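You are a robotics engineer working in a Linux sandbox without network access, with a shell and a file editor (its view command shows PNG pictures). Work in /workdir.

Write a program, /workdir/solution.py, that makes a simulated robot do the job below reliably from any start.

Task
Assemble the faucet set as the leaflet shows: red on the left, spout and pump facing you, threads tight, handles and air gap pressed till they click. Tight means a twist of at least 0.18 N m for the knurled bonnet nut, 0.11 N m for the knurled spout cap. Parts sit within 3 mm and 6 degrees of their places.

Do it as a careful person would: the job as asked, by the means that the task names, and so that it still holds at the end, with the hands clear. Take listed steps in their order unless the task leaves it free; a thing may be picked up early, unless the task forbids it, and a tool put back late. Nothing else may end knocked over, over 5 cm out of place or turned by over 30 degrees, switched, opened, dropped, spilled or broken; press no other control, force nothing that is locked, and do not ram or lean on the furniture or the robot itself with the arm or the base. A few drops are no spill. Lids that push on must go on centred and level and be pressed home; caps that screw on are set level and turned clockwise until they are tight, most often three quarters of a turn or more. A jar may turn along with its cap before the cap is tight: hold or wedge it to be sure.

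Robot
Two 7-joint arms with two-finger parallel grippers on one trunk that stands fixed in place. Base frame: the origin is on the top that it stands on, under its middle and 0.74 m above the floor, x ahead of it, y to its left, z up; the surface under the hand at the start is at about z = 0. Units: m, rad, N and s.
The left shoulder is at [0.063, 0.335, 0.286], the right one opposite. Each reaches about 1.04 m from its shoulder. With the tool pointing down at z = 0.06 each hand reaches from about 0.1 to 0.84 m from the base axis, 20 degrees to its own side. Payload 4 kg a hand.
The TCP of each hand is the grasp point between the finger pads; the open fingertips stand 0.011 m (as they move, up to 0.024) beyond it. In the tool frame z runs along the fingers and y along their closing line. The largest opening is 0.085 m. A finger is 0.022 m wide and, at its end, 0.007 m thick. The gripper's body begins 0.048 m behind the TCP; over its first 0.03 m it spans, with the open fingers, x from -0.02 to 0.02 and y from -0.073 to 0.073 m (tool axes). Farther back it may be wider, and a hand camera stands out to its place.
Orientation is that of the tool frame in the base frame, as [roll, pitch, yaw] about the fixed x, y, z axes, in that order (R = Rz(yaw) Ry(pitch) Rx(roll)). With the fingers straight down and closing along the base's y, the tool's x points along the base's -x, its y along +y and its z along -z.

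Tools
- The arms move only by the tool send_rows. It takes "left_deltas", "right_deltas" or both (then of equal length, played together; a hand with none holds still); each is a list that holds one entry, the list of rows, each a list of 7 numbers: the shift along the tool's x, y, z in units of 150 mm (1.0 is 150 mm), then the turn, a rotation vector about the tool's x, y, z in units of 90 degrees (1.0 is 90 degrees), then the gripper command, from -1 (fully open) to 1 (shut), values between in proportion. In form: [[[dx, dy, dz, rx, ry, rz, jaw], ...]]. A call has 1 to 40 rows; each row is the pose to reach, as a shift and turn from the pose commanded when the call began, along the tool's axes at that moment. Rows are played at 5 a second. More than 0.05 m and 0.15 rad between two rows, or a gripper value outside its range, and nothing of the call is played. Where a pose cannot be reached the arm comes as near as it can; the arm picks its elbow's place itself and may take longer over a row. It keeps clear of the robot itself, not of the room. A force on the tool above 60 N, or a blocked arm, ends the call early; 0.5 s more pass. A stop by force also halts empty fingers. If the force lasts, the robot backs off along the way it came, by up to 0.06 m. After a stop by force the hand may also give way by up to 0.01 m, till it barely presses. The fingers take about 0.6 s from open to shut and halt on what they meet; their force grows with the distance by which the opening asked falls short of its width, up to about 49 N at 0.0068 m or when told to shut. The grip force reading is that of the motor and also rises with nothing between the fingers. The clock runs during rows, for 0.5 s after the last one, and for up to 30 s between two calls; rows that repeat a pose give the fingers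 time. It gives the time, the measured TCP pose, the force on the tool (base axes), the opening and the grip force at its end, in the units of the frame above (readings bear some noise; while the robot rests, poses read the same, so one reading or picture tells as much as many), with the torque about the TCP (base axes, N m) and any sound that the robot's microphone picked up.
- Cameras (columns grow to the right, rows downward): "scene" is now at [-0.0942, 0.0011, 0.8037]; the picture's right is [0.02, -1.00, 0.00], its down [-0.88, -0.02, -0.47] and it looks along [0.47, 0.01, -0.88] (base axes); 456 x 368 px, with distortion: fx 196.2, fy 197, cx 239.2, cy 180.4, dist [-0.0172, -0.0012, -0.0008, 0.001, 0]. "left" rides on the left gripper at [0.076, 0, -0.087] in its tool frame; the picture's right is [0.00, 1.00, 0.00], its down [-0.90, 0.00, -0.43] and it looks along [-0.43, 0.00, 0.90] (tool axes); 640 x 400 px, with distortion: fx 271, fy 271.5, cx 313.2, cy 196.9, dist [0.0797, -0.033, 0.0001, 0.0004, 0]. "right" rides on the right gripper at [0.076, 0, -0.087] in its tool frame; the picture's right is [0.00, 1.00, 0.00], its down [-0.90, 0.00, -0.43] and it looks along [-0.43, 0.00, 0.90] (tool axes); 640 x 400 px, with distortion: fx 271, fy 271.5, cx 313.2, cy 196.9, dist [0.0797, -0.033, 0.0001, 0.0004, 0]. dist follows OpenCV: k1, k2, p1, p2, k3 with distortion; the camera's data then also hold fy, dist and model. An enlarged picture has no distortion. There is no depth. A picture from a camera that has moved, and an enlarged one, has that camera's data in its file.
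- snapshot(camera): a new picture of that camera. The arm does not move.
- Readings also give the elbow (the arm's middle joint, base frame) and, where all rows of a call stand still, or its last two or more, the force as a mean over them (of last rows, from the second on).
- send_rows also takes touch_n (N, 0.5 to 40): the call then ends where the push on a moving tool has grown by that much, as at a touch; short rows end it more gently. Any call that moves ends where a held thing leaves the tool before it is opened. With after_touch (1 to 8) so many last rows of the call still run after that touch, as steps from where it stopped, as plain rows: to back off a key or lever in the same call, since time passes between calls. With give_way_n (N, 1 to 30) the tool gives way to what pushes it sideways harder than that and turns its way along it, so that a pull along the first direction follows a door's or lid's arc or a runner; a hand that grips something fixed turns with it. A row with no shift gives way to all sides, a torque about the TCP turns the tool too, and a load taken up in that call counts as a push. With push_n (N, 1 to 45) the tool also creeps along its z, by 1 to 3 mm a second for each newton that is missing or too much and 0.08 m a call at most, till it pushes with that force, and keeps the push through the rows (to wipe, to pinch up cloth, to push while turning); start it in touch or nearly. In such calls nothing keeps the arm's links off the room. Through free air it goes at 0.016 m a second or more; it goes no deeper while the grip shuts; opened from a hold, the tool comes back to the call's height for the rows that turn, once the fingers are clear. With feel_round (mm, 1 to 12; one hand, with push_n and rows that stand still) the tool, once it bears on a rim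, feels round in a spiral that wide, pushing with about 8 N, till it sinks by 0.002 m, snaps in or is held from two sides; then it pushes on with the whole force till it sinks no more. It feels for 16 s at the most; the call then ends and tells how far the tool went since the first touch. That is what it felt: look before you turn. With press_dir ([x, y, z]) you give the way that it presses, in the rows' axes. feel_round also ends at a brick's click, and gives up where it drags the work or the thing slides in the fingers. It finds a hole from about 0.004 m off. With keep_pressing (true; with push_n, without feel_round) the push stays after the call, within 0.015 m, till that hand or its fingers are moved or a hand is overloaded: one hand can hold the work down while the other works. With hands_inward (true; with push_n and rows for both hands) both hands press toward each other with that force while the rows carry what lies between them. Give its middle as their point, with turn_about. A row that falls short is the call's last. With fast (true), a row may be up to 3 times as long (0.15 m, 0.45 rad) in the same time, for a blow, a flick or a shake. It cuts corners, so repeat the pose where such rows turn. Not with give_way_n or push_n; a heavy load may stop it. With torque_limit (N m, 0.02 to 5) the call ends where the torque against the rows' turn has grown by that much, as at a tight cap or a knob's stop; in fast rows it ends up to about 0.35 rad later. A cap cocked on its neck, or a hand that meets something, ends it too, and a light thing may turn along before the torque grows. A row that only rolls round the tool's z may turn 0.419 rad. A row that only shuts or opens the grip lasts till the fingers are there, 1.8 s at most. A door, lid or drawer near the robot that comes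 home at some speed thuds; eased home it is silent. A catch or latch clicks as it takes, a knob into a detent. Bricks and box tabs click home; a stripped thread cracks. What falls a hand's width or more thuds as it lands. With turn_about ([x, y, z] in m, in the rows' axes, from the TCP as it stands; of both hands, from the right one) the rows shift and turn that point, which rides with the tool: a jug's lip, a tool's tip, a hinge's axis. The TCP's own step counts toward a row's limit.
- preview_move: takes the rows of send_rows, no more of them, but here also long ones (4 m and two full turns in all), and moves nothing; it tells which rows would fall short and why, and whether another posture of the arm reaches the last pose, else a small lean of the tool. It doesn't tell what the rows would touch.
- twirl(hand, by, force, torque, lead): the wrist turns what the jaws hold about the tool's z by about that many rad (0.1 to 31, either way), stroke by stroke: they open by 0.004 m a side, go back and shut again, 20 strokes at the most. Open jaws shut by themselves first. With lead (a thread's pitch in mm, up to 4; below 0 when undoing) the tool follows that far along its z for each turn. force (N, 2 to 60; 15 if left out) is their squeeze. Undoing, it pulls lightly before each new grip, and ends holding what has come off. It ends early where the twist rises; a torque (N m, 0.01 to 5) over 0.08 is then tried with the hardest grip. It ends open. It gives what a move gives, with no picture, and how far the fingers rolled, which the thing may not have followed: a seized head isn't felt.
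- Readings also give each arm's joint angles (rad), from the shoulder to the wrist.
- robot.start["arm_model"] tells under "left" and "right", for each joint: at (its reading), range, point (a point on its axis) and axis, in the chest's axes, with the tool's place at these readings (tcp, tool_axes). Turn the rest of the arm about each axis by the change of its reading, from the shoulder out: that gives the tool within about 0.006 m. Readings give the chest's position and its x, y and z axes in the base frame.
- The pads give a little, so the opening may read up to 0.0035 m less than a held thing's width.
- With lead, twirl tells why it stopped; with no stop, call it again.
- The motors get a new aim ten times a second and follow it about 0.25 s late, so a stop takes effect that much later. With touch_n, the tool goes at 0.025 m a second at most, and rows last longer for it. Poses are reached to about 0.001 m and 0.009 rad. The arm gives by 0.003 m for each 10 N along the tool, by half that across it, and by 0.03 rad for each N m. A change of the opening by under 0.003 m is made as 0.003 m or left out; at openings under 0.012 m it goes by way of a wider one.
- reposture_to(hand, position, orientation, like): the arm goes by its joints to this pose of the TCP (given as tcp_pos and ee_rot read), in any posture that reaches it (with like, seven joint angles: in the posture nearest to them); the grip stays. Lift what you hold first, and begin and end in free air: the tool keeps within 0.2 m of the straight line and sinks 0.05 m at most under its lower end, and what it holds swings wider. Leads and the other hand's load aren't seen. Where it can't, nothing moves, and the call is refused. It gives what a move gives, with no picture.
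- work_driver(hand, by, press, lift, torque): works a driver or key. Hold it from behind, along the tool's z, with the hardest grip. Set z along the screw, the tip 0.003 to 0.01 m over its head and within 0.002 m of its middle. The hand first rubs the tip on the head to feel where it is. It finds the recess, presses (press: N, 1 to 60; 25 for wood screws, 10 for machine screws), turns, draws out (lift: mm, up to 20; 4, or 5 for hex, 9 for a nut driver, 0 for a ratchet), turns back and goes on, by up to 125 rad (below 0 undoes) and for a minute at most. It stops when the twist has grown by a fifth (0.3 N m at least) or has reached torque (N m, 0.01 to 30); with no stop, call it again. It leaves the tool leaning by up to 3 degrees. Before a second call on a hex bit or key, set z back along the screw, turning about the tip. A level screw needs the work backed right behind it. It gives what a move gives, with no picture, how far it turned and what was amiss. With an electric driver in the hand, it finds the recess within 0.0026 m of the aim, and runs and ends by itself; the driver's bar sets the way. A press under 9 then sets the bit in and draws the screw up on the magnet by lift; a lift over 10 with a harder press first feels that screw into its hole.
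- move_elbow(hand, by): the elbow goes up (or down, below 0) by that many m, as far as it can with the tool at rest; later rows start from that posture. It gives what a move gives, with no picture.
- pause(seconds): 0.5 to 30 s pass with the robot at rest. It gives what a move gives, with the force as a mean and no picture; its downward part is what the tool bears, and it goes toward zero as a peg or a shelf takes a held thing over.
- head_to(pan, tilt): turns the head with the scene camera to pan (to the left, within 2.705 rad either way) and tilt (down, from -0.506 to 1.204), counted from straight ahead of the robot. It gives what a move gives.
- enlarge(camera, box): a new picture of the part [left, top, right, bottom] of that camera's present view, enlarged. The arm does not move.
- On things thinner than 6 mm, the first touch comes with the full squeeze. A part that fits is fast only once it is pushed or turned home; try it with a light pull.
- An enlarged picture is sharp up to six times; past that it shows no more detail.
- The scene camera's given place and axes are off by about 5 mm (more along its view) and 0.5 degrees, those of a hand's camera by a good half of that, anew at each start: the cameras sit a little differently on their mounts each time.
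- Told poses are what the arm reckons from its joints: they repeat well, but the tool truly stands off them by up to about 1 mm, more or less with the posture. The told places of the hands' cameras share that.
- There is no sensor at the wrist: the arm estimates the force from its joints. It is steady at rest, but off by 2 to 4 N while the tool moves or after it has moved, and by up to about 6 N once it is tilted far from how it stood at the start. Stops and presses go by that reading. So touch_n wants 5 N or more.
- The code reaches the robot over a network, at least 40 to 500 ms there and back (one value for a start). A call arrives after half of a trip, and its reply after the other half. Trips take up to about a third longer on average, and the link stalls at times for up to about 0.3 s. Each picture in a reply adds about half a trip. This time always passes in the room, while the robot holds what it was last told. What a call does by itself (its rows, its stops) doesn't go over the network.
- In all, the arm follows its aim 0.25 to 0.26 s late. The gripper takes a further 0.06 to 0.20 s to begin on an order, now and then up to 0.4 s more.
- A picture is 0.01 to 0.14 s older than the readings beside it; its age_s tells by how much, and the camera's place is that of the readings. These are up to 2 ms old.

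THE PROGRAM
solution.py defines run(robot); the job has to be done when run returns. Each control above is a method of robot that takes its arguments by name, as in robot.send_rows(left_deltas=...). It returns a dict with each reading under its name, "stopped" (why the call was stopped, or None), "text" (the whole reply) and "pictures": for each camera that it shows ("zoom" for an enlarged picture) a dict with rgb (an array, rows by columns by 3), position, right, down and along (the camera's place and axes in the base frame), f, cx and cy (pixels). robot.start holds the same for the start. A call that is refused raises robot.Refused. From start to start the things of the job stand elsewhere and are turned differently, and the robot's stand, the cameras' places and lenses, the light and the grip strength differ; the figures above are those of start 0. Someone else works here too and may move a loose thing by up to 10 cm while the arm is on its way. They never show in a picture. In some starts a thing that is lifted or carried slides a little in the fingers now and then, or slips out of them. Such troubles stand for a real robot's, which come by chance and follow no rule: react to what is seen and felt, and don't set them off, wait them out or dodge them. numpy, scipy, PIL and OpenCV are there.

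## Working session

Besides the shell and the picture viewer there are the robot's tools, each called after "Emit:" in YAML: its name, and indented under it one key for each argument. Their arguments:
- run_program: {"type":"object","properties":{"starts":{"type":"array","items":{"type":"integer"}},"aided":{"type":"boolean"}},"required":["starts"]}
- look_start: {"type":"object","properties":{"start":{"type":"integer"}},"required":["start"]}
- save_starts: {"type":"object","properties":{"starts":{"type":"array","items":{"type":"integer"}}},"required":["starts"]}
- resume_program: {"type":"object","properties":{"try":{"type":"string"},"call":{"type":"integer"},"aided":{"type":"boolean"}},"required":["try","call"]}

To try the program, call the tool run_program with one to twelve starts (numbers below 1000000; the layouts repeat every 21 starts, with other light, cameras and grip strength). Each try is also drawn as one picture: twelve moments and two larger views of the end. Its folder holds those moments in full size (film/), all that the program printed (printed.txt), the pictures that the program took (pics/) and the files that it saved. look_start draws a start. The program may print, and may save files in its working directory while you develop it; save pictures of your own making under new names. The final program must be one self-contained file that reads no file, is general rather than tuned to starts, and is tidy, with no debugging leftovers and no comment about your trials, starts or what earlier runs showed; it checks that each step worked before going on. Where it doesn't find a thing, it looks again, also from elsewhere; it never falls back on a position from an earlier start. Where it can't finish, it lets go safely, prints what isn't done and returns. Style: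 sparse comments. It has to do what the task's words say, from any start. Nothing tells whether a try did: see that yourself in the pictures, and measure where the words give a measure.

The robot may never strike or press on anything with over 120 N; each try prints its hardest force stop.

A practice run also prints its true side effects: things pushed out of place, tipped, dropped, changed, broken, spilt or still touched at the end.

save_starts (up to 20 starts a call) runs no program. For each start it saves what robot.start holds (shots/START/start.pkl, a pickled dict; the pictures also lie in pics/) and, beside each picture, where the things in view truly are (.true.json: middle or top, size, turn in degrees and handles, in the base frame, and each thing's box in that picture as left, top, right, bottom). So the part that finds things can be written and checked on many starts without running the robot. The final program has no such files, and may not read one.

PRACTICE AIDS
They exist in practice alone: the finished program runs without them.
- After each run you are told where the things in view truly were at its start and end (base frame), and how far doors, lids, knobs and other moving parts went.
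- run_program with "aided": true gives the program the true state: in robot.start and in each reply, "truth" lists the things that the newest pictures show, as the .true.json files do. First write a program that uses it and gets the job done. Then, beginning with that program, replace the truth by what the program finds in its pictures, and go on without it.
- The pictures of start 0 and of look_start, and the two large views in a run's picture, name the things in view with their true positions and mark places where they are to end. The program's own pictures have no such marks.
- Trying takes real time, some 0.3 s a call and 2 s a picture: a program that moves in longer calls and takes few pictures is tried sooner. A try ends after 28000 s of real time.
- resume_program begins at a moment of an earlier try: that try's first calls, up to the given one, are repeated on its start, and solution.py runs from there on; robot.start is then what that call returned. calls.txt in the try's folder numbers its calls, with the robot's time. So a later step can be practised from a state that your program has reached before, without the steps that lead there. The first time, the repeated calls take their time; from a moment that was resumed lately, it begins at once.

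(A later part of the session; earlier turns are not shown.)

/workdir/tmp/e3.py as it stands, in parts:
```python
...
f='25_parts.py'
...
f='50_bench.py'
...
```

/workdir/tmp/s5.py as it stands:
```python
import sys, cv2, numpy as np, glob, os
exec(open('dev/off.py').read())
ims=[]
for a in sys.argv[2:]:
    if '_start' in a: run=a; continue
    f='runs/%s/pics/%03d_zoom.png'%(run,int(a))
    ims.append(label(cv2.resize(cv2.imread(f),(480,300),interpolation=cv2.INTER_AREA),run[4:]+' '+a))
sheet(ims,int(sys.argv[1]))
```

View /workdir/runs/055_start237/film.png

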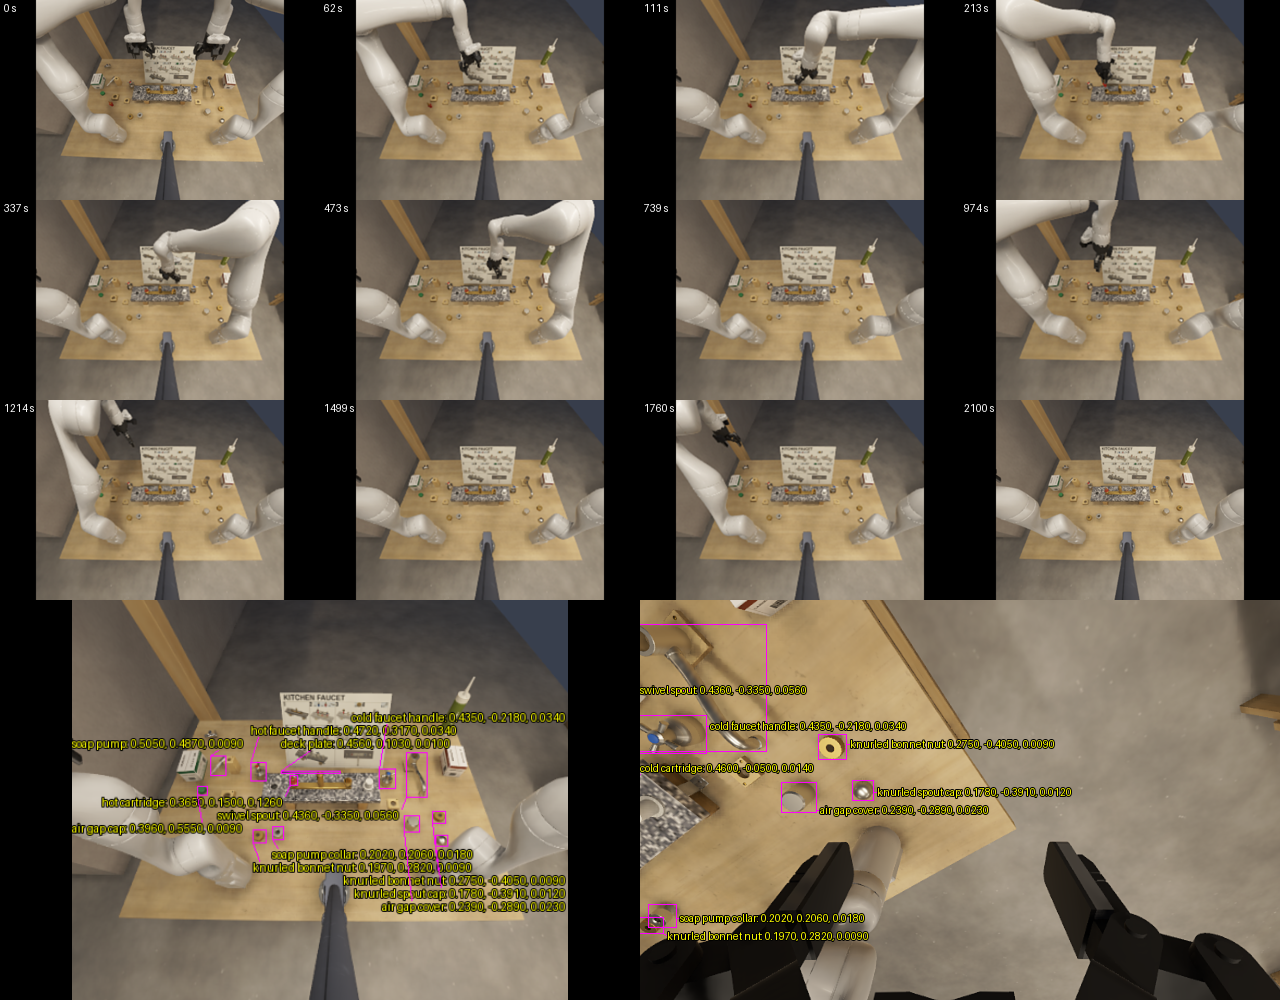

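```bash
cd /workdir && cat src/50_bench.py
```

```text
# ---------------------------------------------------------------- the bench and plans on it

CELL, CORNER, CELLS = 0.002, np.array([-0.2, -1.0]), (600, 1000)
ROOF = 0.064                # the deck's underside
LEVELS = (0, 0.084, 0.104)  # the tops of bench, deck and deck plate
TAKE_RISE, PUT_RISE = 0.14, 0.06
TAKE_GAPS = (0.007, 0.0035)


def cells(points):
    at = np.clip(((points[..., :2] - CORNER) / CELL).astype(int), 0, np.array(CELLS) - 1)
    return at[..., 0], at[..., 1]


def disc(radius):
    return cv2.getStructuringElement(cv2.MORPH_ELLIPSE, (2 * round(radius / CELL) + 1,) * 2)


class Relief:
    """The height of everything on the bench, also widened by several margins."""
    MARGINS = (0, 0.002, 0.004, 0.008, 0.014, 0.024)
    PRICES = (np.inf, 16, 6, 2.5, 0.8, 0.25, 0)

    def __init__(self, ground, points):
        self.ground, self.points = ground, points
        self.layers = self.widened(points)
        self.top = self.layers[0]

    def widened(self, points):
        top = self.ground.copy()
        np.maximum.at(top, cells(points), points[:, 2].astype(np.float32))
        return [cv2.dilate(top, disc(margin)) for margin in self.MARGINS]

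    def floors(self):
        """The layers of what is lower than the deck."""
        return self.widened(self.points[self.points[:, 2] < ROOF - 0.0005])

    def sunk(self, points, margin):
        return (self.layers[self.MARGINS.index(margin)][cells(points)] - points[..., 2]).max(initial=-1)

    def touching(self, points):
        return (self.layers[1][cells(points)] > points[..., 2]).sum()

    def hides(self, points, eye):
        """The share of the points that is hidden from the eye."""
        rays = points + unit(eye - points) * np.arange(0.008, 0.2, 0.003)[:, None, None]
        at, z = cells(rays), rays[..., 2]
        return ((self.layers[1][at] > z) & ((self.floors[1][at] > z) | (z > ROOF))).any(0).mean()

    def meets_forearm(self, arm, q):
        forearm = np.linspace(*arm.links.forward(q)[1][1:], 8)[:, None] + circle(1, 1) * 0.035 - EZ * 0.05
        return self.sunk(forearm, 0.024) > 0

    def price(self, points, tucked=False):
        """The price of the least margin round the points; tucked ones may be under the deck."""
        at, z = cells(points), points[..., 2] - 0.001
        for i, margin in enumerate(self.MARGINS):
            clear = self.layers[i][at] < z
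            if tucked:
                clear |= (self.floors[i][at] < z) & (z < ROOF - 0.003 - margin)
            if not clear.all():
                return self.PRICES[i]
        return 0


@dataclasses.dataclass
class Stance:
    """A tool pose to work at, with the poses and posture to come from."""
    cost: float = np.inf
    tool: np.ndarray = None
    entry: np.ndarray = None
    hover: np.ndarray = None
    posture: np.ndarray = None
    opening: float = OPEN


@dataclasses.dataclass
class Move:
    """A way to take a part and slide it free; with a width of 0, to push it with shut fingers."""
    cost: float = np.inf
    arm: Arm = None
    width: float = 0.0
    take: Stance = None
    slide: np.ndarray = None
    seats: bool = False


def cheapest(options):
    return min(options, key=lambda option: option.cost, default=Stance())


class Bench:
    def __init__(self, arms):
        self.arms, self.parts, self.pose = arms, catalogue(), None
        self.valve, self.deck, self.jig = valve_shape(), deck_shape(), jig_shape()
        self.misses = []    # arms with tool poses at which something went wrong
        axes = [c + CELL * (np.arange(n) + 0.5) for c, n in zip(CORNER, CELLS)]
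        self.grid = np.stack(np.meshgrid(*axes, 0, indexing='ij'), -1)[:, :, 0].astype(np.float32)
        self.bare, self.cluttered = np.zeros((2, *CELLS), bool)
        feet = [np.zeros(3)] + [arm.links.shoulder for arm in arms]
        away = np.min([np.linalg.norm(self.grid[..., :2] - foot[:2], axis=2) for foot in feet], axis=0)
        self.body, self.shaded = Relief((away < 0.048) * np.float32(0.36), -EZ[None]), away < 0.1

    def place(self, part):
        return self.pose @ shift(0, *np.array(part.place) * MM) @ turn(EZ, part.facing)

    def seated(self, part, rise=0.0):
        """The part's pose, put straight over its place but turned as it is."""
        return pose(self.place(part)[:3, 3] + EZ * rise) @ turn(EZ, yaw_of(part.pose))

    def things(self, *without):
        fixed = [(shape, self.pose) for shape in (self.valve, self.deck, self.jig) if self.pose is not None]
        return fixed + [(p.shape, p.pose) for p in self.parts if p not in without and p.pose is not None]

    def covers(self, points, margin=0.0):
        """Whether the points are over the bench."""
        return (np.abs(apply(inv(self.pose), points)[..., :2]) < np.array([0.44, 0.64]) - margin).all(-1)

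    def under(self, points):
        """Which of the points are under the deck, or nearly."""
        return (np.abs(apply(inv(self.pose), points)) < (0.066, 0.226, ROOF)).all(-1)

    def levels(self, point):
        """The heights on which a part at this point may lie."""
        x, y = np.abs(apply(inv(self.pose), point)[:2])
        return LEVELS[:1 + (x < 0.063 and y < 0.223) + (x < 0.031 and y < 0.133)]

    def level(self, part):
        return min(self.levels(part.middle), key=lambda level: abs(level - part.points()[:, 2].min()))

    def locate(self, part, T):
        if not part.order:
            x = inv(T)[:3, :3] @ (EX if abs(T[2, 2]) > 0.95 else np.cross(EZ, T[:3, 2]))
            T = T @ turn(EZ, np.arctan2(x[1], x[0]))
        part.pose, footprint = T, np.zeros(CELLS, np.uint8)
        footprint[cells(part.points())] = 1
        self.cluttered &= cv2.dilate(footprint, disc(0.012)) == 0

    def amid_clutter(self, points):
        """Whether the points lie on an unknown thing that is much bigger than they are."""
        labels, at = ndimage.label(self.cluttered)[0], cells(points)
        counts = np.bincount(labels[at], minlength=2)
        label = counts[1:].argmax() + 1
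        return counts[label] > 0.5 * len(points) and (labels == label).sum() > 4 * len(set(zip(*at)))

    def note(self, view):
        """Marks where the view shows bare bench, and where something that is no known thing."""
        at, _, inside = view.pixels(self.grid)
        known = np.minimum(view.robot, view.depths(self.things()))
        k = 2 * int(0.004 * view.f / view.eye[2, 3]) + 1
        inside &= (cv2.erode(known, np.ones((k, k), np.uint8))[at] > 8) & self.covers(self.grid)
        wood = view.colours[WOOD][at] > 0.4
        steep = np.linalg.norm(self.grid[..., :2] - view.eye[:2, 3], axis=2) < 0.5 * view.eye[2, 3]
        self.cluttered[inside] = (~wood & (steep | ~self.bare))[inside]
        self.bare[inside] = ~self.cluttered[inside]

    def clutter(self):
        """Heights for unknown things: those that hide the far edge are tall, and a wide one is the leaning leaflet."""
        if self.pose is None:
            return np.zeros(CELLS, np.float32)
        mask = cv2.morphologyEx((self.cluttered & ~self.shaded).astype(np.uint8), cv2.MORPH_OPEN, disc(0.006))
        mask = ndimage.binary_fill_holes(mask).astype(np.uint8)
        _, labels, stats, _ = cv2.connectedComponentsWithStats(mask)
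        wide = (stats[labels, cv2.CC_STAT_WIDTH] * CELL > 0.25) & (mask > 0)
        run = np.zeros(CELLS, np.float32)
        for i in np.flatnonzero(wide.any(1)):
            run[i] = wide[i] * (CELL + ndimage.maximum_filter1d(run[i - 1], 2 * (i % 2) + 1))
        tall = np.isin(labels, labels[(mask > 0) & ~self.covers(self.grid + EX * 0.02)])
        return np.select([wide, tall], [np.minimum(0.02 + 2.3 * run, 0.29), 0.29], mask * 0.08).astype(np.float32)

    def relief(self, without=None, columns=True):
        points = [apply(T, shape.skin[:, :3]) for shape, T in self.things(without)]
        return Relief(np.maximum(self.body.top * columns, self.clutter()), np.vstack(points + [-EZ]))

    def room(self, relief, height):
        """How good each cell is to work at: far from all that is higher than height, and in easy reach."""
        taken = (relief.top > height) | ~self.covers(self.grid, 0.03)
        room = np.minimum(cv2.distanceTransform((~taken).astype(np.uint8), cv2.DIST_L2, 5) * CELL, 0.13)
        reach = np.array([np.linalg.norm(self.grid[..., :2] - arm.links.shoulder[:2], axis=2) for arm in self.arms])
        room -= 0.2 * np.maximum(0.22 - self.grid[..., 0], 0)
        return room - 0.3 * np.maximum(np.abs(reach - 0.47) - 0.14, 0).min(0) - 0.02 * reach.max(0)

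    def entry(self, T, opening):
        """The pose from which the last of the way to T runs along the fingers, and whether it leads under the deck."""
        fingers = finger_shape(opening).hull(0.01)
        if T[2, 3] > ROOF + 0.02 or not self.under(apply(T, fingers)).any():
            return T @ shift(z=-0.035), False
        ways = [T @ shift(z=-depth) for depth in (0.035, 0.055, 0.075, 0.1)]
        return next((way for way in ways if not self.under(apply(way, fingers)).any()), ways[-1]), True

    def missed(self, arm, T):
        return sum(other is arm and near(T, miss, 0.03, 0.45) for other, miss in self.misses)

    def stance(self, arm, relief, T, width, rise, gaps=(0.0035,)):
        """What it costs the arm to come down from rise above T and work there."""
        if T[2, 2] > 0.05:
            return Stance()
        options, (entry, tucked) = [], self.entry(T, min(width + 2 * gaps[0], OPEN) if width else 0)
        for room in gaps:
            hand = hand_points(opening := min(width + 2 * room, OPEN) if width else 0)
            price = relief.price(apply(T, hand), tucked)
            if price < np.inf:
                price = max(price, relief.price(apply((T + entry) / 2, hand), tucked), relief.price(apply(entry, hand)))
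            options.append((price + 300 * (gaps[0] - room), opening))
        price, opening = min(options)
        q, strain = arm.links.inverse(T) if price < np.inf else (None, 0)
        if q is None or relief.meets_forearm(arm, q):
            return Stance()
        price += 0.6 * (np.pi - lean_of(T)) ** 2 + 20 * max(np.linalg.norm(T[:3, 3] - arm.links.shoulder) - 0.68, 0)
        price += 4 * self.missed(arm, T)
        inward = unit((arm.links.shoulder - T[:3, 3]) * [1, 1, 0])
        for nearer in (0, 0.04):
            hover = at_height(pose(inward * nearer) @ entry, T[2, 3] + rise)
            above, more = arm.links.inverse(hover, q, 1.0)
            if above is not None and np.abs(above - q).max() < 1.0:
                return Stance(price + (strain + more) / 2 + 50 * nearer, T, entry, hover, above, opening)
        return Stance()

    def slides(self, part, relief):
        """The shifts, shortest first, after which the part can be lifted clear of the deck."""
        points, under = part.points(0.005), self.under
        if not under(points).any() or points[:, 2].min() > 0.015:
            return [np.zeros(3)]
        found = []
        for way in circle(1, 0.39):
            steps = np.outer(np.arange(0.01, 0.16, 0.005), way)
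            paths = points + steps[:, None] + EZ * 0.004
            blocked = under(paths).any(1)
            if not blocked[-1]:
                count = np.argmin(blocked) + 2
                path = paths[:count][~under(paths[:count])]
                inward = np.diff(under(paths[:count]).sum(1)).max(initial=0) > 3
                if not inward and relief.sunk(path, 0.002) < 0:
                    found.append(steps[:count][-1])
        return sorted(found, key=np.linalg.norm)

    def take(self, arm, relief, part, T, grip, slides=(np.zeros(3),)):
        best = cheapest(self.stance(arm, relief, T @ S @ grip.tool, grip.width, TAKE_RISE, TAKE_GAPS) for S in part.twins)
        for slide in slides if best.cost < np.inf else ():
            if relief.price(apply(pose(slide) @ best.tool, hand_points(grip.width))) < np.inf:
                return Move(grip.cost + best.cost, arm, grip.width, best, slide)
        return Move()

    def seatings(self, part, relief):
        """The poses in which the part may go on, each with the price of turning it afterwards."""
        place = self.place(part)
        found = [(0, place @ S) for S in part.twins]
        jutting = part.shape.hull()[np.linalg.norm(part.shape.hull()[:, :2], axis=1) > 0.03]
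        for way in (1, -1) if part.order == 1 else ():
            yaws = itertools.takewhile(lambda yaw: relief.sunk(apply(place @ turn(EZ, yaw), jutting), 0.008) < 0,
                                       way * np.arange(15, 166, 15) * DEG)
            found += [(2 + abs(yaw), place @ turn(EZ, yaw)) for yaw in list(yaws)[1::2]]
        return found + [(price + 1, shift(z=part.sinks * MM) @ T) for price, T in found if part.sinks]

    def layings(self, part, relief, held=None):
        """Poses in which the part may be let go on the bench, each with the price of going on from it."""
        found, merit = [], self.room(relief, 0)
        seaters = self.puts(part, relief, [grip for grip in part.grips if grip.seats], self.seatings(part, relief),
                            part.entry * MM + PUT_RISE)
        ways = [part.resting(rest) for rest in part.rests] + ([] if held is None else [downward() @ held])
        for _ in range(4):
            spot = self.grid[np.unravel_index(merit.argmax(), CELLS)].astype(float)
            merit[np.linalg.norm(self.grid - spot, axis=2) < 0.15] = -1
            for (i, T), yaw in itertools.product(enumerate(ways), np.arange(0, 2 * np.pi, np.pi / 4)):
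                goal = part.shape.standing(pose(spot) @ turn(EZ, yaw) @ T)
                price = relief.price(apply(goal, part.shape.hull(0.008)) + EZ * 0.003)
                if price < 1:
                    onward = self.best_move(part, goal, relief, seaters).cost if i < len(part.rests) else np.inf
                    price += min(onward, 20 + 3 * lean_of(T) + 10 * (i == len(part.rests)))
                    twins = part.twins[::1 if part.order else 2] if 0.3 < lean_of(T) < 2.8 else [pose()]
                    found += [(price + 800 * rise, shift(z=rise) @ goal @ S) for S in twins
                              for rise in ([0] if held is None else [0, 0.004, 0.012, 0.03])]
        return found

    def put(self, arm, relief, tool, width, goals, rise):
        best = Stance()
        for price, goal in sorted(goals, key=lambda option: option[0]):
            if price < best.cost:
                stance = self.stance(arm, relief, goal @ tool, width, rise)
                best = cheapest([best, dataclasses.replace(stance, cost=stance.cost + price)])
        return best

    def puts(self, part, relief, grips, goals, rise):
        """The arms and grips that get the part to one of the goals, the cheapest first."""
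        found = [(self.put(arm, relief, grip.tool, grip.width, goals, rise).cost, arm, grip)
                 for arm, grip in itertools.product(self.arms, grips)]
        return sorted((option for option in found if option[0] < np.inf), key=lambda option: option[0] + option[2].cost)

    def best_move(self, part, T, relief, puts, slides=(np.zeros(3),)):
        best = Move()
        for price, arm, grip in puts:
            if price + grip.cost < best.cost:
                move = self.take(arm, relief, part, T, grip, slides)
                best = cheapest([best, dataclasses.replace(move, cost=move.cost + price)])
        return best

    def pushers(self, part, way, aside):
        """Poses of the shut hand behind the part, or in one of its holes, for a push that way."""
        points, middle = part.points(0.004), part.middle * [1, 1, 0] + aside * np.cross(EZ, way)
        across = (points - middle) @ np.cross(EZ, way)
        ahead = ((points - middle) @ way)[np.abs(across) < 0.006]
        if not len(ahead) or aside and np.ptp(across) < 0.06:
            return
        behind = ahead.min()
        leans = [pose()] + [turn(axis, lean * DEG) for axis in circle(1, 1) for lean in (15, 30, 45)]
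        for side, lean in itertools.product(range(4), leans):
            T = lean @ downward(np.arctan2(way[1], way[0]) + side * np.pi / 2) @ shift(z=-tip_reach(0))
            T = shift(z=-apply(T, hand_points(0))[:, 2].min()) @ T
            for back, up in itertools.product((0.017, 0.026), (0.003, 0.007)):
                yield pose(middle + way * (behind - back) + EZ * up) @ T, back - 0.011
            for hook in part.hooks if lean_of(lean) == 0 and lean_of(part.pose) < 0.1 else ():
                yield pose(apply(part.pose, hook) * [1, 1, 0] + EZ * 0.014) @ T, 0

    def nudges(self, part, relief, aside):
        """Pushes with shut fingers, so far aside of its middle, priced by the room that they leave the part."""
        everything, room, points = self.relief(), self.room(relief, 0.03), part.points(0.004) + EZ * 0.002

        def gain(step):
            return room[cells(points + step)].mean() - room[cells(points)].mean()

        for way in circle(1, 0.39):
            steps = list(itertools.takewhile(lambda step: relief.touching(points + step) <= relief.touching(points),
                                             np.outer(np.arange(0.015, 0.24, 0.01), way)))
            tried = sum(np.linalg.norm(part.middle - at) < 0.015 and way @ other > 0.7 for at, other in part.pushes)
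            push, drag = (max(some, key=gain, default=0 * way) for some in (steps[:7], steps))
            pushers = self.pushers(part, way, aside) if gain(drag) > 0.004 else ()
            for (T, run_up), arm in itertools.product(pushers, self.arms):
                take = self.stance(arm, everything if run_up else relief, T, 0, TAKE_RISE)
                for step in np.outer((1, 0.75, 0.5), push if run_up else drag) if take.cost < np.inf else ():
                    stroke = step + way * run_up
                    price = relief.price(apply(T, hand_points(0)) + np.linspace(0 * way, stroke, 10)[:, None])
                    if price < np.inf and gain(step) > 0.003 and arm.links.inverse(pose(stroke) @ T)[0] is not None:
                        yield Move(take.cost + price + 6 * tried - 150 * gain(step), arm, 0, take, stroke)

    def plan(self, part, seat=True):
        """The best way to take the part to its place or, failing that, to a better one on the bench."""
        relief = self.relief(part)
        slides = self.slides(part, relief)
        grips = [grip for grip in part.grips
                 if any(self.take(arm, relief, part, part.pose, grip, slides).cost < np.inf for arm in self.arms)]
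        puts = self.puts(part, relief, [grip for grip in grips if grip.seats and seat], self.seatings(part, relief),
                         part.entry * MM + PUT_RISE)
        best = dataclasses.replace(self.best_move(part, part.pose, relief, puts, slides), seats=True)
        if grips and best.cost > 12:
            puts = self.puts(part, relief, grips, self.layings(part, relief), PUT_RISE)
            move = self.best_move(part, part.pose, relief, puts, slides)
            best = move if move.cost + 6 < best.cost else best
        if best.cost < np.inf and best.take.cost < 15:
            return best
        pushes = (cheapest(self.nudges(part, relief, aside * MM)) for aside in (0, 12, -12, 24, -24))
        return next((move for move in pushes if move.cost < np.inf), best)

    def neighbour(self, part):
        """The loose part that lies nearest to this one, if it is near enough to be in the way."""
        tree = cKDTree(part.points(0.006))
        gaps = {p: tree.query(p.points(0.006))[0].min() for p in self.parts
                if p is not part and p.pose is not None and not p.fitted}
        return min((p for p in gaps if gaps[p] < 0.07), key=gaps.get, default=None)

    def follow(self, move, part, before):
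        """The move, adapted to where the part is now seen; None if it no longer suits."""
        tool = move.take.tool
        T = min((part.pose @ S @ inv(before) @ tool for S in part.twins), key=lambda T: gap(T, tool)[1])
        take = self.stance(move.arm, self.relief(part), T, move.width, TAKE_RISE, TAKE_GAPS)
        if near(T, tool, 0.02, 0.3) and take.cost < move.take.cost + (20 if near(T, tool, 0.003, 0.1) else 4):
            return dataclasses.replace(move, take=take)
        return None
```

```bash
cd /workdir && python3 - <<'EOF'
import os
d='runs/055_start237/pics'
fs=sorted(f for f in os.listdir(d) if f.endswith('.png'))
print(len(fs), fs[-3:])
EOF
awk '{print $1,$2,$4}' runs/055_start237/calls.txt | grep -v preview | sed -n 60,200p | tr '\n' ';' | cut -c1-4000; cat dev/mkres.py; cat tmp/p5.py | head -40; cat dev/off.py
```

```text
237 ['876_zoom.png', '880_zoom.png', '881_zoom.png']
75 203.5 send_rows;76 204.6 send_rows;77 206.1 send_rows;78 206.5 enlarge;79 208.4 send_rows;81 212.4 send_rows;82 212.8 enlarge;83 213.4 enlarge;84 215.2 send_rows;85 216.8 send_rows;86 217.2 enlarge;87 217.9 enlarge;88 220.4 send_rows;89 223.3 send_rows;90 223.7 enlarge;91 225.3 send_rows;92 226.9 send_rows;93 227.3 enlarge;94 230.3 send_rows;96 238.7 send_rows;97 239.1 enlarge;98 239.8 enlarge;99 242.1 send_rows;100 244.0 send_rows;101 244.3 enlarge;102 245.9 send_rows;103 250.2 send_rows;104 251.7 send_rows;105 253.0 send_rows;106 254.5 send_rows;107 254.8 enlarge;108 257.1 send_rows;110 259.2 send_rows;111 260.5 send_rows;112 262.0 send_rows;113 263.5 send_rows;115 267.3 send_rows;116 267.7 enlarge;117 275.0 send_rows;119 282.9 send_rows;120 284.2 send_rows;122 291.9 send_rows;123 292.3 enlarge;124 294.7 enlarge;125 298.5 send_rows;127 301.5 send_rows;128 301.9 enlarge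;129 313.6 send_rows;131 317.9 send_rows;132 318.3 enlarge;133 321.0 enlarge;134 330.4 send_rows;136 334.1 send_rows;137 334.6 enlarge;138 337.3 enlarge;139 341.7 send_rows;141 346.0 send_rows;142 346.4 enlarge;143 347.4 enlarge;144 351.6 send_rows;146 356.8 send_rows;147 357.1 enlarge;148 357.9 enlarge;149 362.2 send_rows;151 366.5 send_rows;152 366.9 enlarge;153 367.9 enlarge;154 372.2 send_rows;156 377.4 send_rows;157 377.8 enlarge;158 378.6 enlarge;159 382.9 send_rows;161 387.7 send_rows;162 388.1 enlarge;163 389.1 enlarge;164 393.5 send_rows;166 398.6 send_rows;167 398.9 enlarge;168 399.7 enlarge;169 403.7 send_rows;171 408.4 send_rows;172 408.8 enlarge;173 409.9 enlarge;174 414.0 send_rows;176 419.0 send_rows;177 419.4 enlarge;178 420.2 enlarge;179 421.7 send_rows;180 423.2 send_rows;181 433.1 send_rows;183 435.7 send_rows;184 436.1 enlarge;185 438.7 enlarge;186 447.5 send_rows;188 451.8 send_rows;189 452.2 enlarge;190 454.8 enlarge;191 464.2 send_rows;193 470.0 send_rows;194 470.4 enlarge;195 472.6 enlarge;196 481.5 send_rows;198 485.5 send_rows;199 485.9 enlarge;200 488.6 enlarge;201 496.7 send_rows;203 501.0 send_rows;204 501.4 enlarge;205 504.3 enlarge;206 513.8 send_rows;208 517.7 send_rows;209 518.1 enlarge;210 520.7 enlarge;211 529.5 send_rows;213 533.8 send_rows;214 534.2 enlarge;215 536.4 enlarge;216 545.5 send_rows;218 549.4 send_rows;219 549.7 enlarge;220 552.5 enlarge;221 554.0 send_rows;222 555.5 send_rows;223 557.0 send_rows;225 560.3 send_rows;226 560.7 enlarge;227 568.5 send_rows;229 573.0 send_rows;230 573.4 enlarge;231 575.7 enlarge;232 579.4 send_rows;234 583.1 send_rows;235 583.4 enlarge;236 594.3 send_rows;238 599.3 send_rows;239 599.7 enlarge;240 602.5 enlarge;241 611.0 send_rows;243 614.7 send_rows;244 615.1 enlarge;245 617.5 enlarge;
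"""mkres.py RUN N 'python body using w, arm, part' : solution.py = current src resumed from the state of look N"""
import sys, base64, zlib, subprocess
exec(open('/workdir/dev/off.py').read())
run, n, body = sys.argv[1], int(sys.argv[2]), sys.argv[3]
p = vpic(run, n); w = world(run, p); s = dict(_W['s'])
files = sorted(glob.glob('/workdir/runs/%s/v*.pk' % run)); mounts, wood, camera, clutter = {}, {}, {}, None
for f in files:
    if int(os.path.basename(f)[1:5]) > n: break
    q = pickle.load(open(f, 'rb')); c = q['cam']
    wood[c], camera[c] = q['wood'], rigid(run, c)
    if q.get('clutter') is not None: clutter = q['clutter']
L = lambda x: {k: L(v) for k, v in x.items()} if isinstance(x, dict) else np.asarray(x).tolist() if isinstance(x, np.ndarray) else [L(v) for v in x] if isinstance(x, (list, tuple)) else x
pics = {k: dict({a: b for a, b in v.items() if a != 'rgb'}, shape=v['rgb'].shape) for k, v in s['pictures'].items()}
state = L(dict(model=s['arm_model'], pics=pics, mounts=mounts, wood=wood, camera=camera, deck=p['deck'], parts=p['parts'], cam=p['cam'], load=p['load'], held=p['held'], shown=p['shown'], job=p['job'], clutter=clutter))
blob = base64.b64encode(zlib.compress(json.dumps(state, default=float).encode())).decode()
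open('/workdir/tmp/res.py', 'w').write('''
import json, zlib, base64
def run(robot):
    S = json.loads(zlib.decompress(base64.b64decode(%r)))
    class R:
        Refused = robot.Refused
        start = dict(robot.start, arm_model=S['model'], pictures={k: dict(v, rgb=np.full(v['shape'], 128, np.uint8)) for k, v in S['pics'].items()})
        def __getattr__(s, k): return getattr(robot, k)
    w = Fitter(R()); w.job = S['job']; w.bench.pose = np.array(S['deck']); w.F = np.round(w.bench.pose[:3, 3] / 0.005) * 0.005
    for a in w.arms: a.camera = np.array(S['camera'][a.name]); w.cell.wood[a.name] = np.array(S['wood'][a.name])
    for q in w.bench.parts: T, q.fitted = S['parts'][q.name]; q.pose = None if T is None else np.array(T)
    w.bench.bare, w.bench.cluttered = np.unpackbits(np.array(S['clutter'], np.uint8)).reshape(2, *CELLS) > 0
    arm = w.active = [a for a in w.arms if a.name == S['cam']][0]; named = {q.name: q for q in w.bench.parts}; part = named[S['job']]; part.handled = True
    arm.opening = arm.width
    if S['load']: arm.load, arm.held, arm.shown, arm.opening = named[S['load']], np.array(S['held']), None if S['shown'] is None else np.array(S['shown']), 0
    def watch(*names):
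        inner = Cell.call
        def call(s, name, **kw):
            d = inner(s, name, **kw)
            if name not in ('preview_move', 'enlarge'): print(s.n, name, traceback.extract_stack()[-6:][0].name, np.round(arm.pose[:3, 3] / MM), np.round(arm.pose[:3, 2], 2).tolist(), 'w%%.0f' %% (arm.width / MM), *['| %%s %%s %%s' %% (t['yaw'], t['tilt'], t['foot_top_z']) for t in d.get('truth') or [] if t['name'] in names])
            return d
        Cell.call = call
    try:
%s
    except Trouble as e: print('TROUBLE', e)
    except Exception: print(traceback.format_exc()[-600:])
''' % (blob, '\n'.join('        ' + l for l in body.split('\n'))))
subprocess.run('./build.sh dev/truth.py dev/trace.py tmp/res.py', shell=True, cwd='/workdir')
exec(open('dev/off.py').read())
for a in sys.argv[1:]:
    s,n=a.split(':'); run=sorted(glob.glob('runs/*_start'+s))[-1].split('/')[1] if '_' not in s else s
    f=[f for f in sorted(glob.glob(f'runs/{run}/v*_spot.pk')) if int(f.split('/v')[1][:4])<=int(n)][-1]
    p=pickle.load(open(f,'rb')); w=world(run,p); part=named(w,p['job']); b=w.bench
    if part.pose is None: print(a,'no pose'); continue
    b.locate(part,part.pose); t=time.time(); m=b.plan(part)
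    print(a,part.name,'at',apply(inv(b.pose),part.middle)/MM,'lean %.0f'%(lean_of(part.pose)/DEG),'NONE' if m.cost==np.inf else '%s w%.0f tilt %.0f cost %.1f take %.1f seats %s slide %s'%(m.arm.name,m.width/MM,180-lean_of(m.take.tool)/DEG,m.cost,m.take.cost,m.seats,m.slide/MM),'%.0fs'%(time.time()-t),getattr(b.neighbour(part),'name',None),flush=True)
"""offline helpers"""
import glob,pickle,time,sys,os,json
for _f in sorted(glob.glob('/workdir/src/*.py')): exec(compile(open(_f).read(),_f,'exec'))
exec(open('/workdir/dev/truth.py').read())
np.set_printoptions(precision=2,suppress=True,linewidth=200)
def pic(n):
    n=n[:-3] if n.endswith('.pk') else n
    p=pickle.load(open(n+'.pk','rb')); p['rgb']=cv2.imread(n+('.png' if os.path.exists(n+'.png') else '.jpg'))[:,:,::-1].copy(); return p
def vpic(run,n): return pic(glob.glob('/workdir/runs/%s/v%04d_*.pk'%(run,n))[0])
class Rb: Refused=KeyError
_W={}
def world(run,p=None):
    k=int(run.split('start')[1])%21
    if 'cat' not in _W:
        _W['cat']=catalogue(); import copy
        globals()['catalogue']=lambda: [copy.copy(q) for q in _W['cat']]
        for n in ('valve_shape','deck_shape','jig_shape'): globals()[n]=functools.cache(globals()[n])
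    if _W.get('k')!=k: _W['k']=k; _W['s']=pickle.load(open('/workdir/shots/%d/start.pkl'%k,'rb'))
    r=Rb(); r.start=_W['s']; w=Fitter(r)
    for q in w.bench.parts: q.refuted=[]
    if p is not None: restore(w,p)
    return w
def restore(w,p):
    w.bench.pose=p['deck']
    for q in w.bench.parts: q.pose,q.fitted=p['parts'][q.name]
    if p.get('clutter') is not None: w.bench.bare,w.bench.cluttered=np.unpackbits(p['clutter']).reshape(2,*CELLS)>0
    for a,j in zip(w.arms,p['joints']): w.cell.reading[a.name+'_joint angles']=j
def named(w,n): return [q for q in w.bench.parts if q.name==n][0]
def view_of(w,p):
    v=View(p,p['eye'],p['wood']); v.robot=v.depths([(finger_shape(p['width']),p['tool']),(limb_shape(600),pose()),*w.arms[0].limbs,*w.arms[1].limbs])
    t=v.depths(w.bench.things(*[named(w,n) for n in p['ignored']])); k=2*int(.003*v.f/max(v.eye[2,3]-.05,.12))+1
    v.front=np.min([v.robot,t,cv2.erode(t,np.ones((k,k),np.uint8))+.01],axis=0); return v
def draw(view,rgb,items,k=1,crop=None):
    im=cv2.resize(rgb[:,:,::-1],None,fx=k,fy=k,interpolation=cv2.INTER_CUBIC) if k!=1 else rgb[:,:,::-1].copy()
    allp=[]
    for it in items:
        sh,T=it[:2]; col=it[2] if len(it)>2 else (255,0,255)
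        P,N=view.edges(sh,T,view.depths([(sh,T)]))
        uv=(view.project(P)[0]+.5)*k; allp.append(uv)
        for u,v in uv.astype(int): cv2.circle(im,(u,v),0 if k<2 else 1,col,-1)
    if crop and len(np.vstack(allp)):
        uv=np.vstack(allp); c=(uv.min(0)+uv.max(0))/2; h=max(uv.max(0)-uv.min(0))*.6+4
        im=cv2.resize(cv2.getRectSubPix(im,(int(2*h),int(2*h)),tuple(map(float,c))),(crop,crop),interpolation=cv2.INTER_AREA)
    return im
def sheet(ims,cols,f='tmp/a.png'):
    H=max(i.shape[0] for i in ims);W=max(i.shape[1] for i in ims)
    ims=[np.pad(i,((0,H-i.shape[0]),(0,W-i.shape[1]),(0,0))) for i in ims]; ims+=[ims[0]*0]*(-len(ims)%cols)
    cv2.imwrite(f,np.vstack([np.hstack(ims[i:i+cols]) for i in range(0,len(ims),cols)]))
def label(im,t): 
    im=np.ascontiguousarray(im); cv2.putText(im,t,(2,12),0,.42,(0,0,0),3); cv2.putText(im,t,(2,12),0,.42,(0,255,255),1); return im
@functools.cache
def rigid(run,cam):
    """calibrated camera in the tool frame, for runs made with the told camera places"""
    m=None
    for f in sorted(glob.glob('/workdir/runs/%s/v*.pk'%run)):
        q=pickle.load(open(f,'rb'))
        if q['cam']!=cam: continue
        if 'find_mount' in f: m=q
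        elif m is not None: return inv(q['tool'])@q['eye'] if int(run[:3])>24 else inv(m['tool'])@eye_of(m)@inv(eye_of(q))@q['eye']
```

```bash
cd /workdir && python3 - <<'EOF'
import os
d='runs/055_start237/pics'
fs=sorted(int(f[:3]) for f in os.listdir(d) if f.endswith('zoom.png'))
print(fs[:70])
EOF
python3 tmp/s5.py 3 055_start237 $(python3 -c "
import os
d='runs/055_start237/pics'
fs=sorted(int(f[:3]) for f in os.listdir(d) if f.endswith('zoom.png'))
print(*[f for f in fs if 95<f<160][:12])")
```

```text
[14, 20, 25, 30, 36, 37, 42, 43, 53, 59, 65, 71, 72, 77, 78, 87, 88, 91, 98, 102, 103, 107, 108, 111, 115, 120, 121, 124, 131, 141, 149, 150, 155, 160, 161, 165, 166, 171, 172, 177, 178, 182, 183, 188, 189, 193, 194, 199, 200, 204, 205, 209, 210, 217, 218, 223, 224, 228, 229, 234, 235, 240, 241, 245, 246, 251, 252, 256, 257, 264]
```

View /workdir/tmp/a.png

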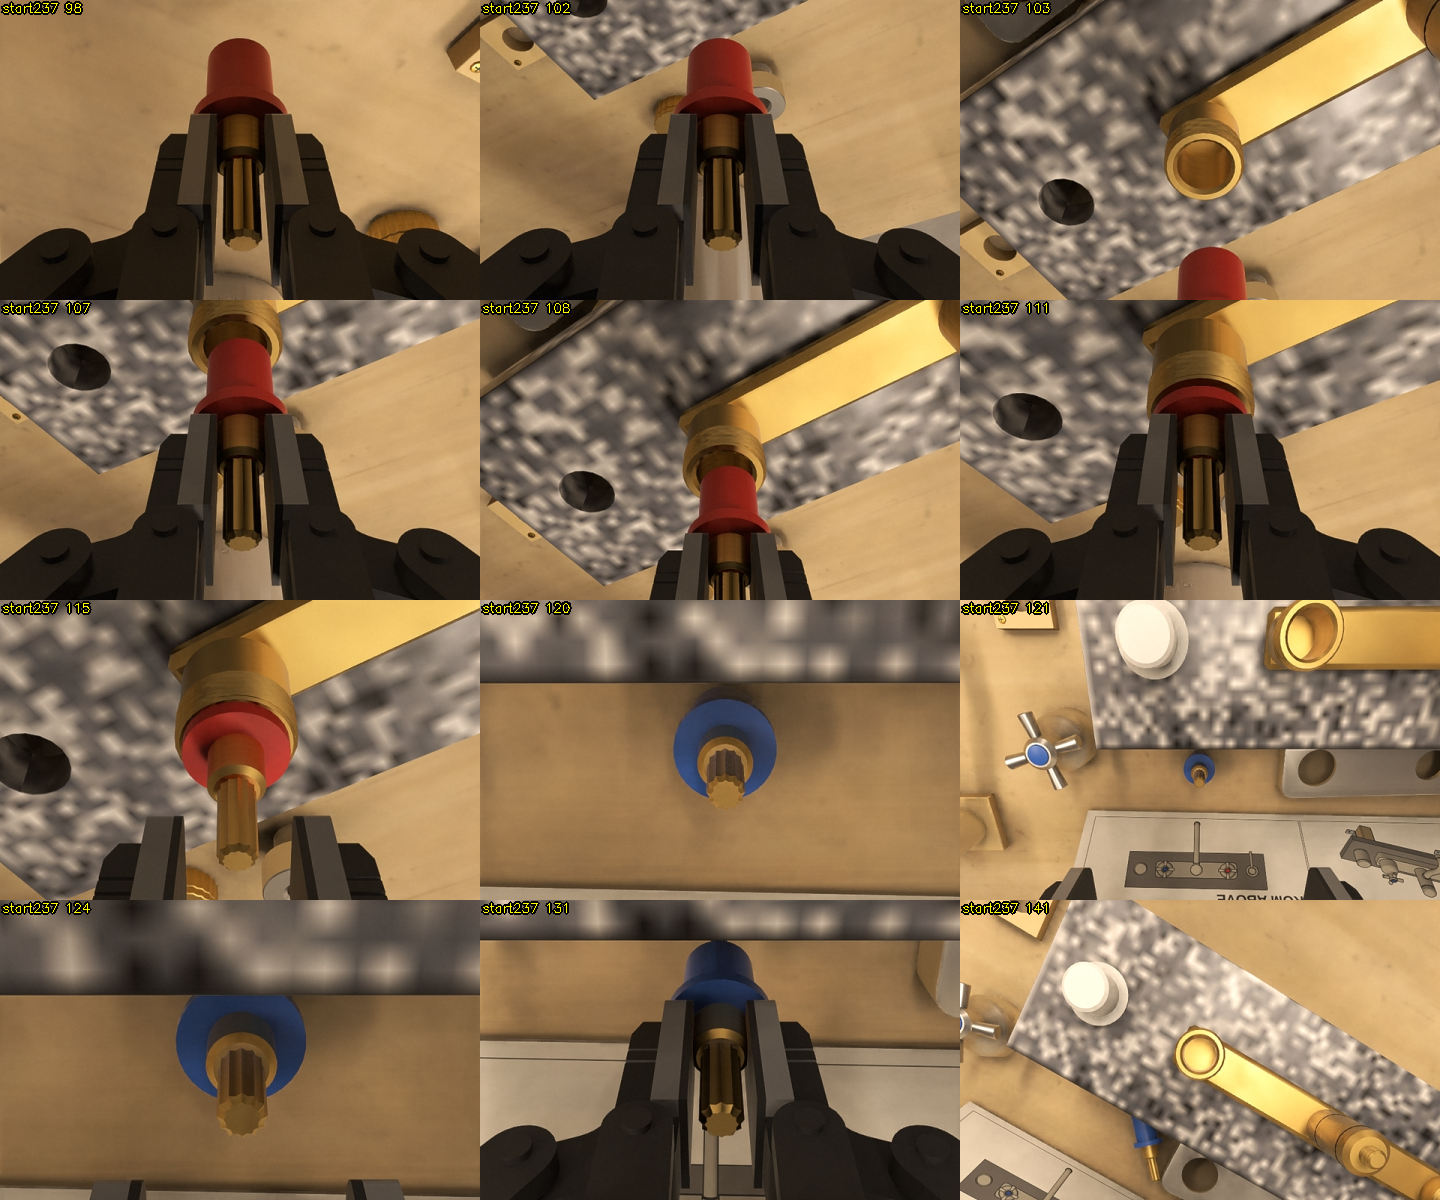

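```bash
cd /workdir && python3 tmp/s5.py 3 055_start237 149 150 155 160 161 165 166 171 172 177 178 182; sed -n 95,135p runs/055_start237/calls.txt | tr '\n' ';'; cat runs/055_start237/pics/150_zoom.json
```

```text
95 231.0 s preview_move;96 238.7 s send_rows;97 239.1 s enlarge;98 239.8 s enlarge;99 242.1 s send_rows;100 244.0 s send_rows;101 244.3 s enlarge;102 245.9 s send_rows;103 250.2 s send_rows;104 251.7 s send_rows;105 253.0 s send_rows;106 254.5 s send_rows;107 254.8 s enlarge;108 257.1 s send_rows;109 257.8 s preview_move;110 259.2 s send_rows;111 260.5 s send_rows;112 262.0 s send_rows;113 263.5 s send_rows;114 264.1 s preview_move;115 267.3 s send_rows;116 267.7 s enlarge;117 275.0 s send_rows;118 275.6 s preview_move;119 282.9 s send_rows;120 284.2 s send_rows;121 284.8 s preview_move;122 291.9 s send_rows;123 292.3 s enlarge;124 294.7 s enlarge;125 298.5 s send_rows;126 299.1 s preview_move;127 301.5 s send_rows;128 301.9 s enlarge;129 313.6 s send_rows;130 314.2 s preview_move;131 317.9 s send_rows;132 318.3 s enlarge;133 321.0 s enlarge;134 330.4 s send_rows;135 331.0 s preview_move;{"position": [0.3887, -0.1005, 0.4698], "right": [-0.9852, -0.1714, -0.0047], "down": [-0.1683, 0.9616, 0.217], "along": [-0.0327, 0.2145, -0.9762], "f": 437.8, "cx": 428.9, "cy": 307.0, "age_s": 0.035}
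```

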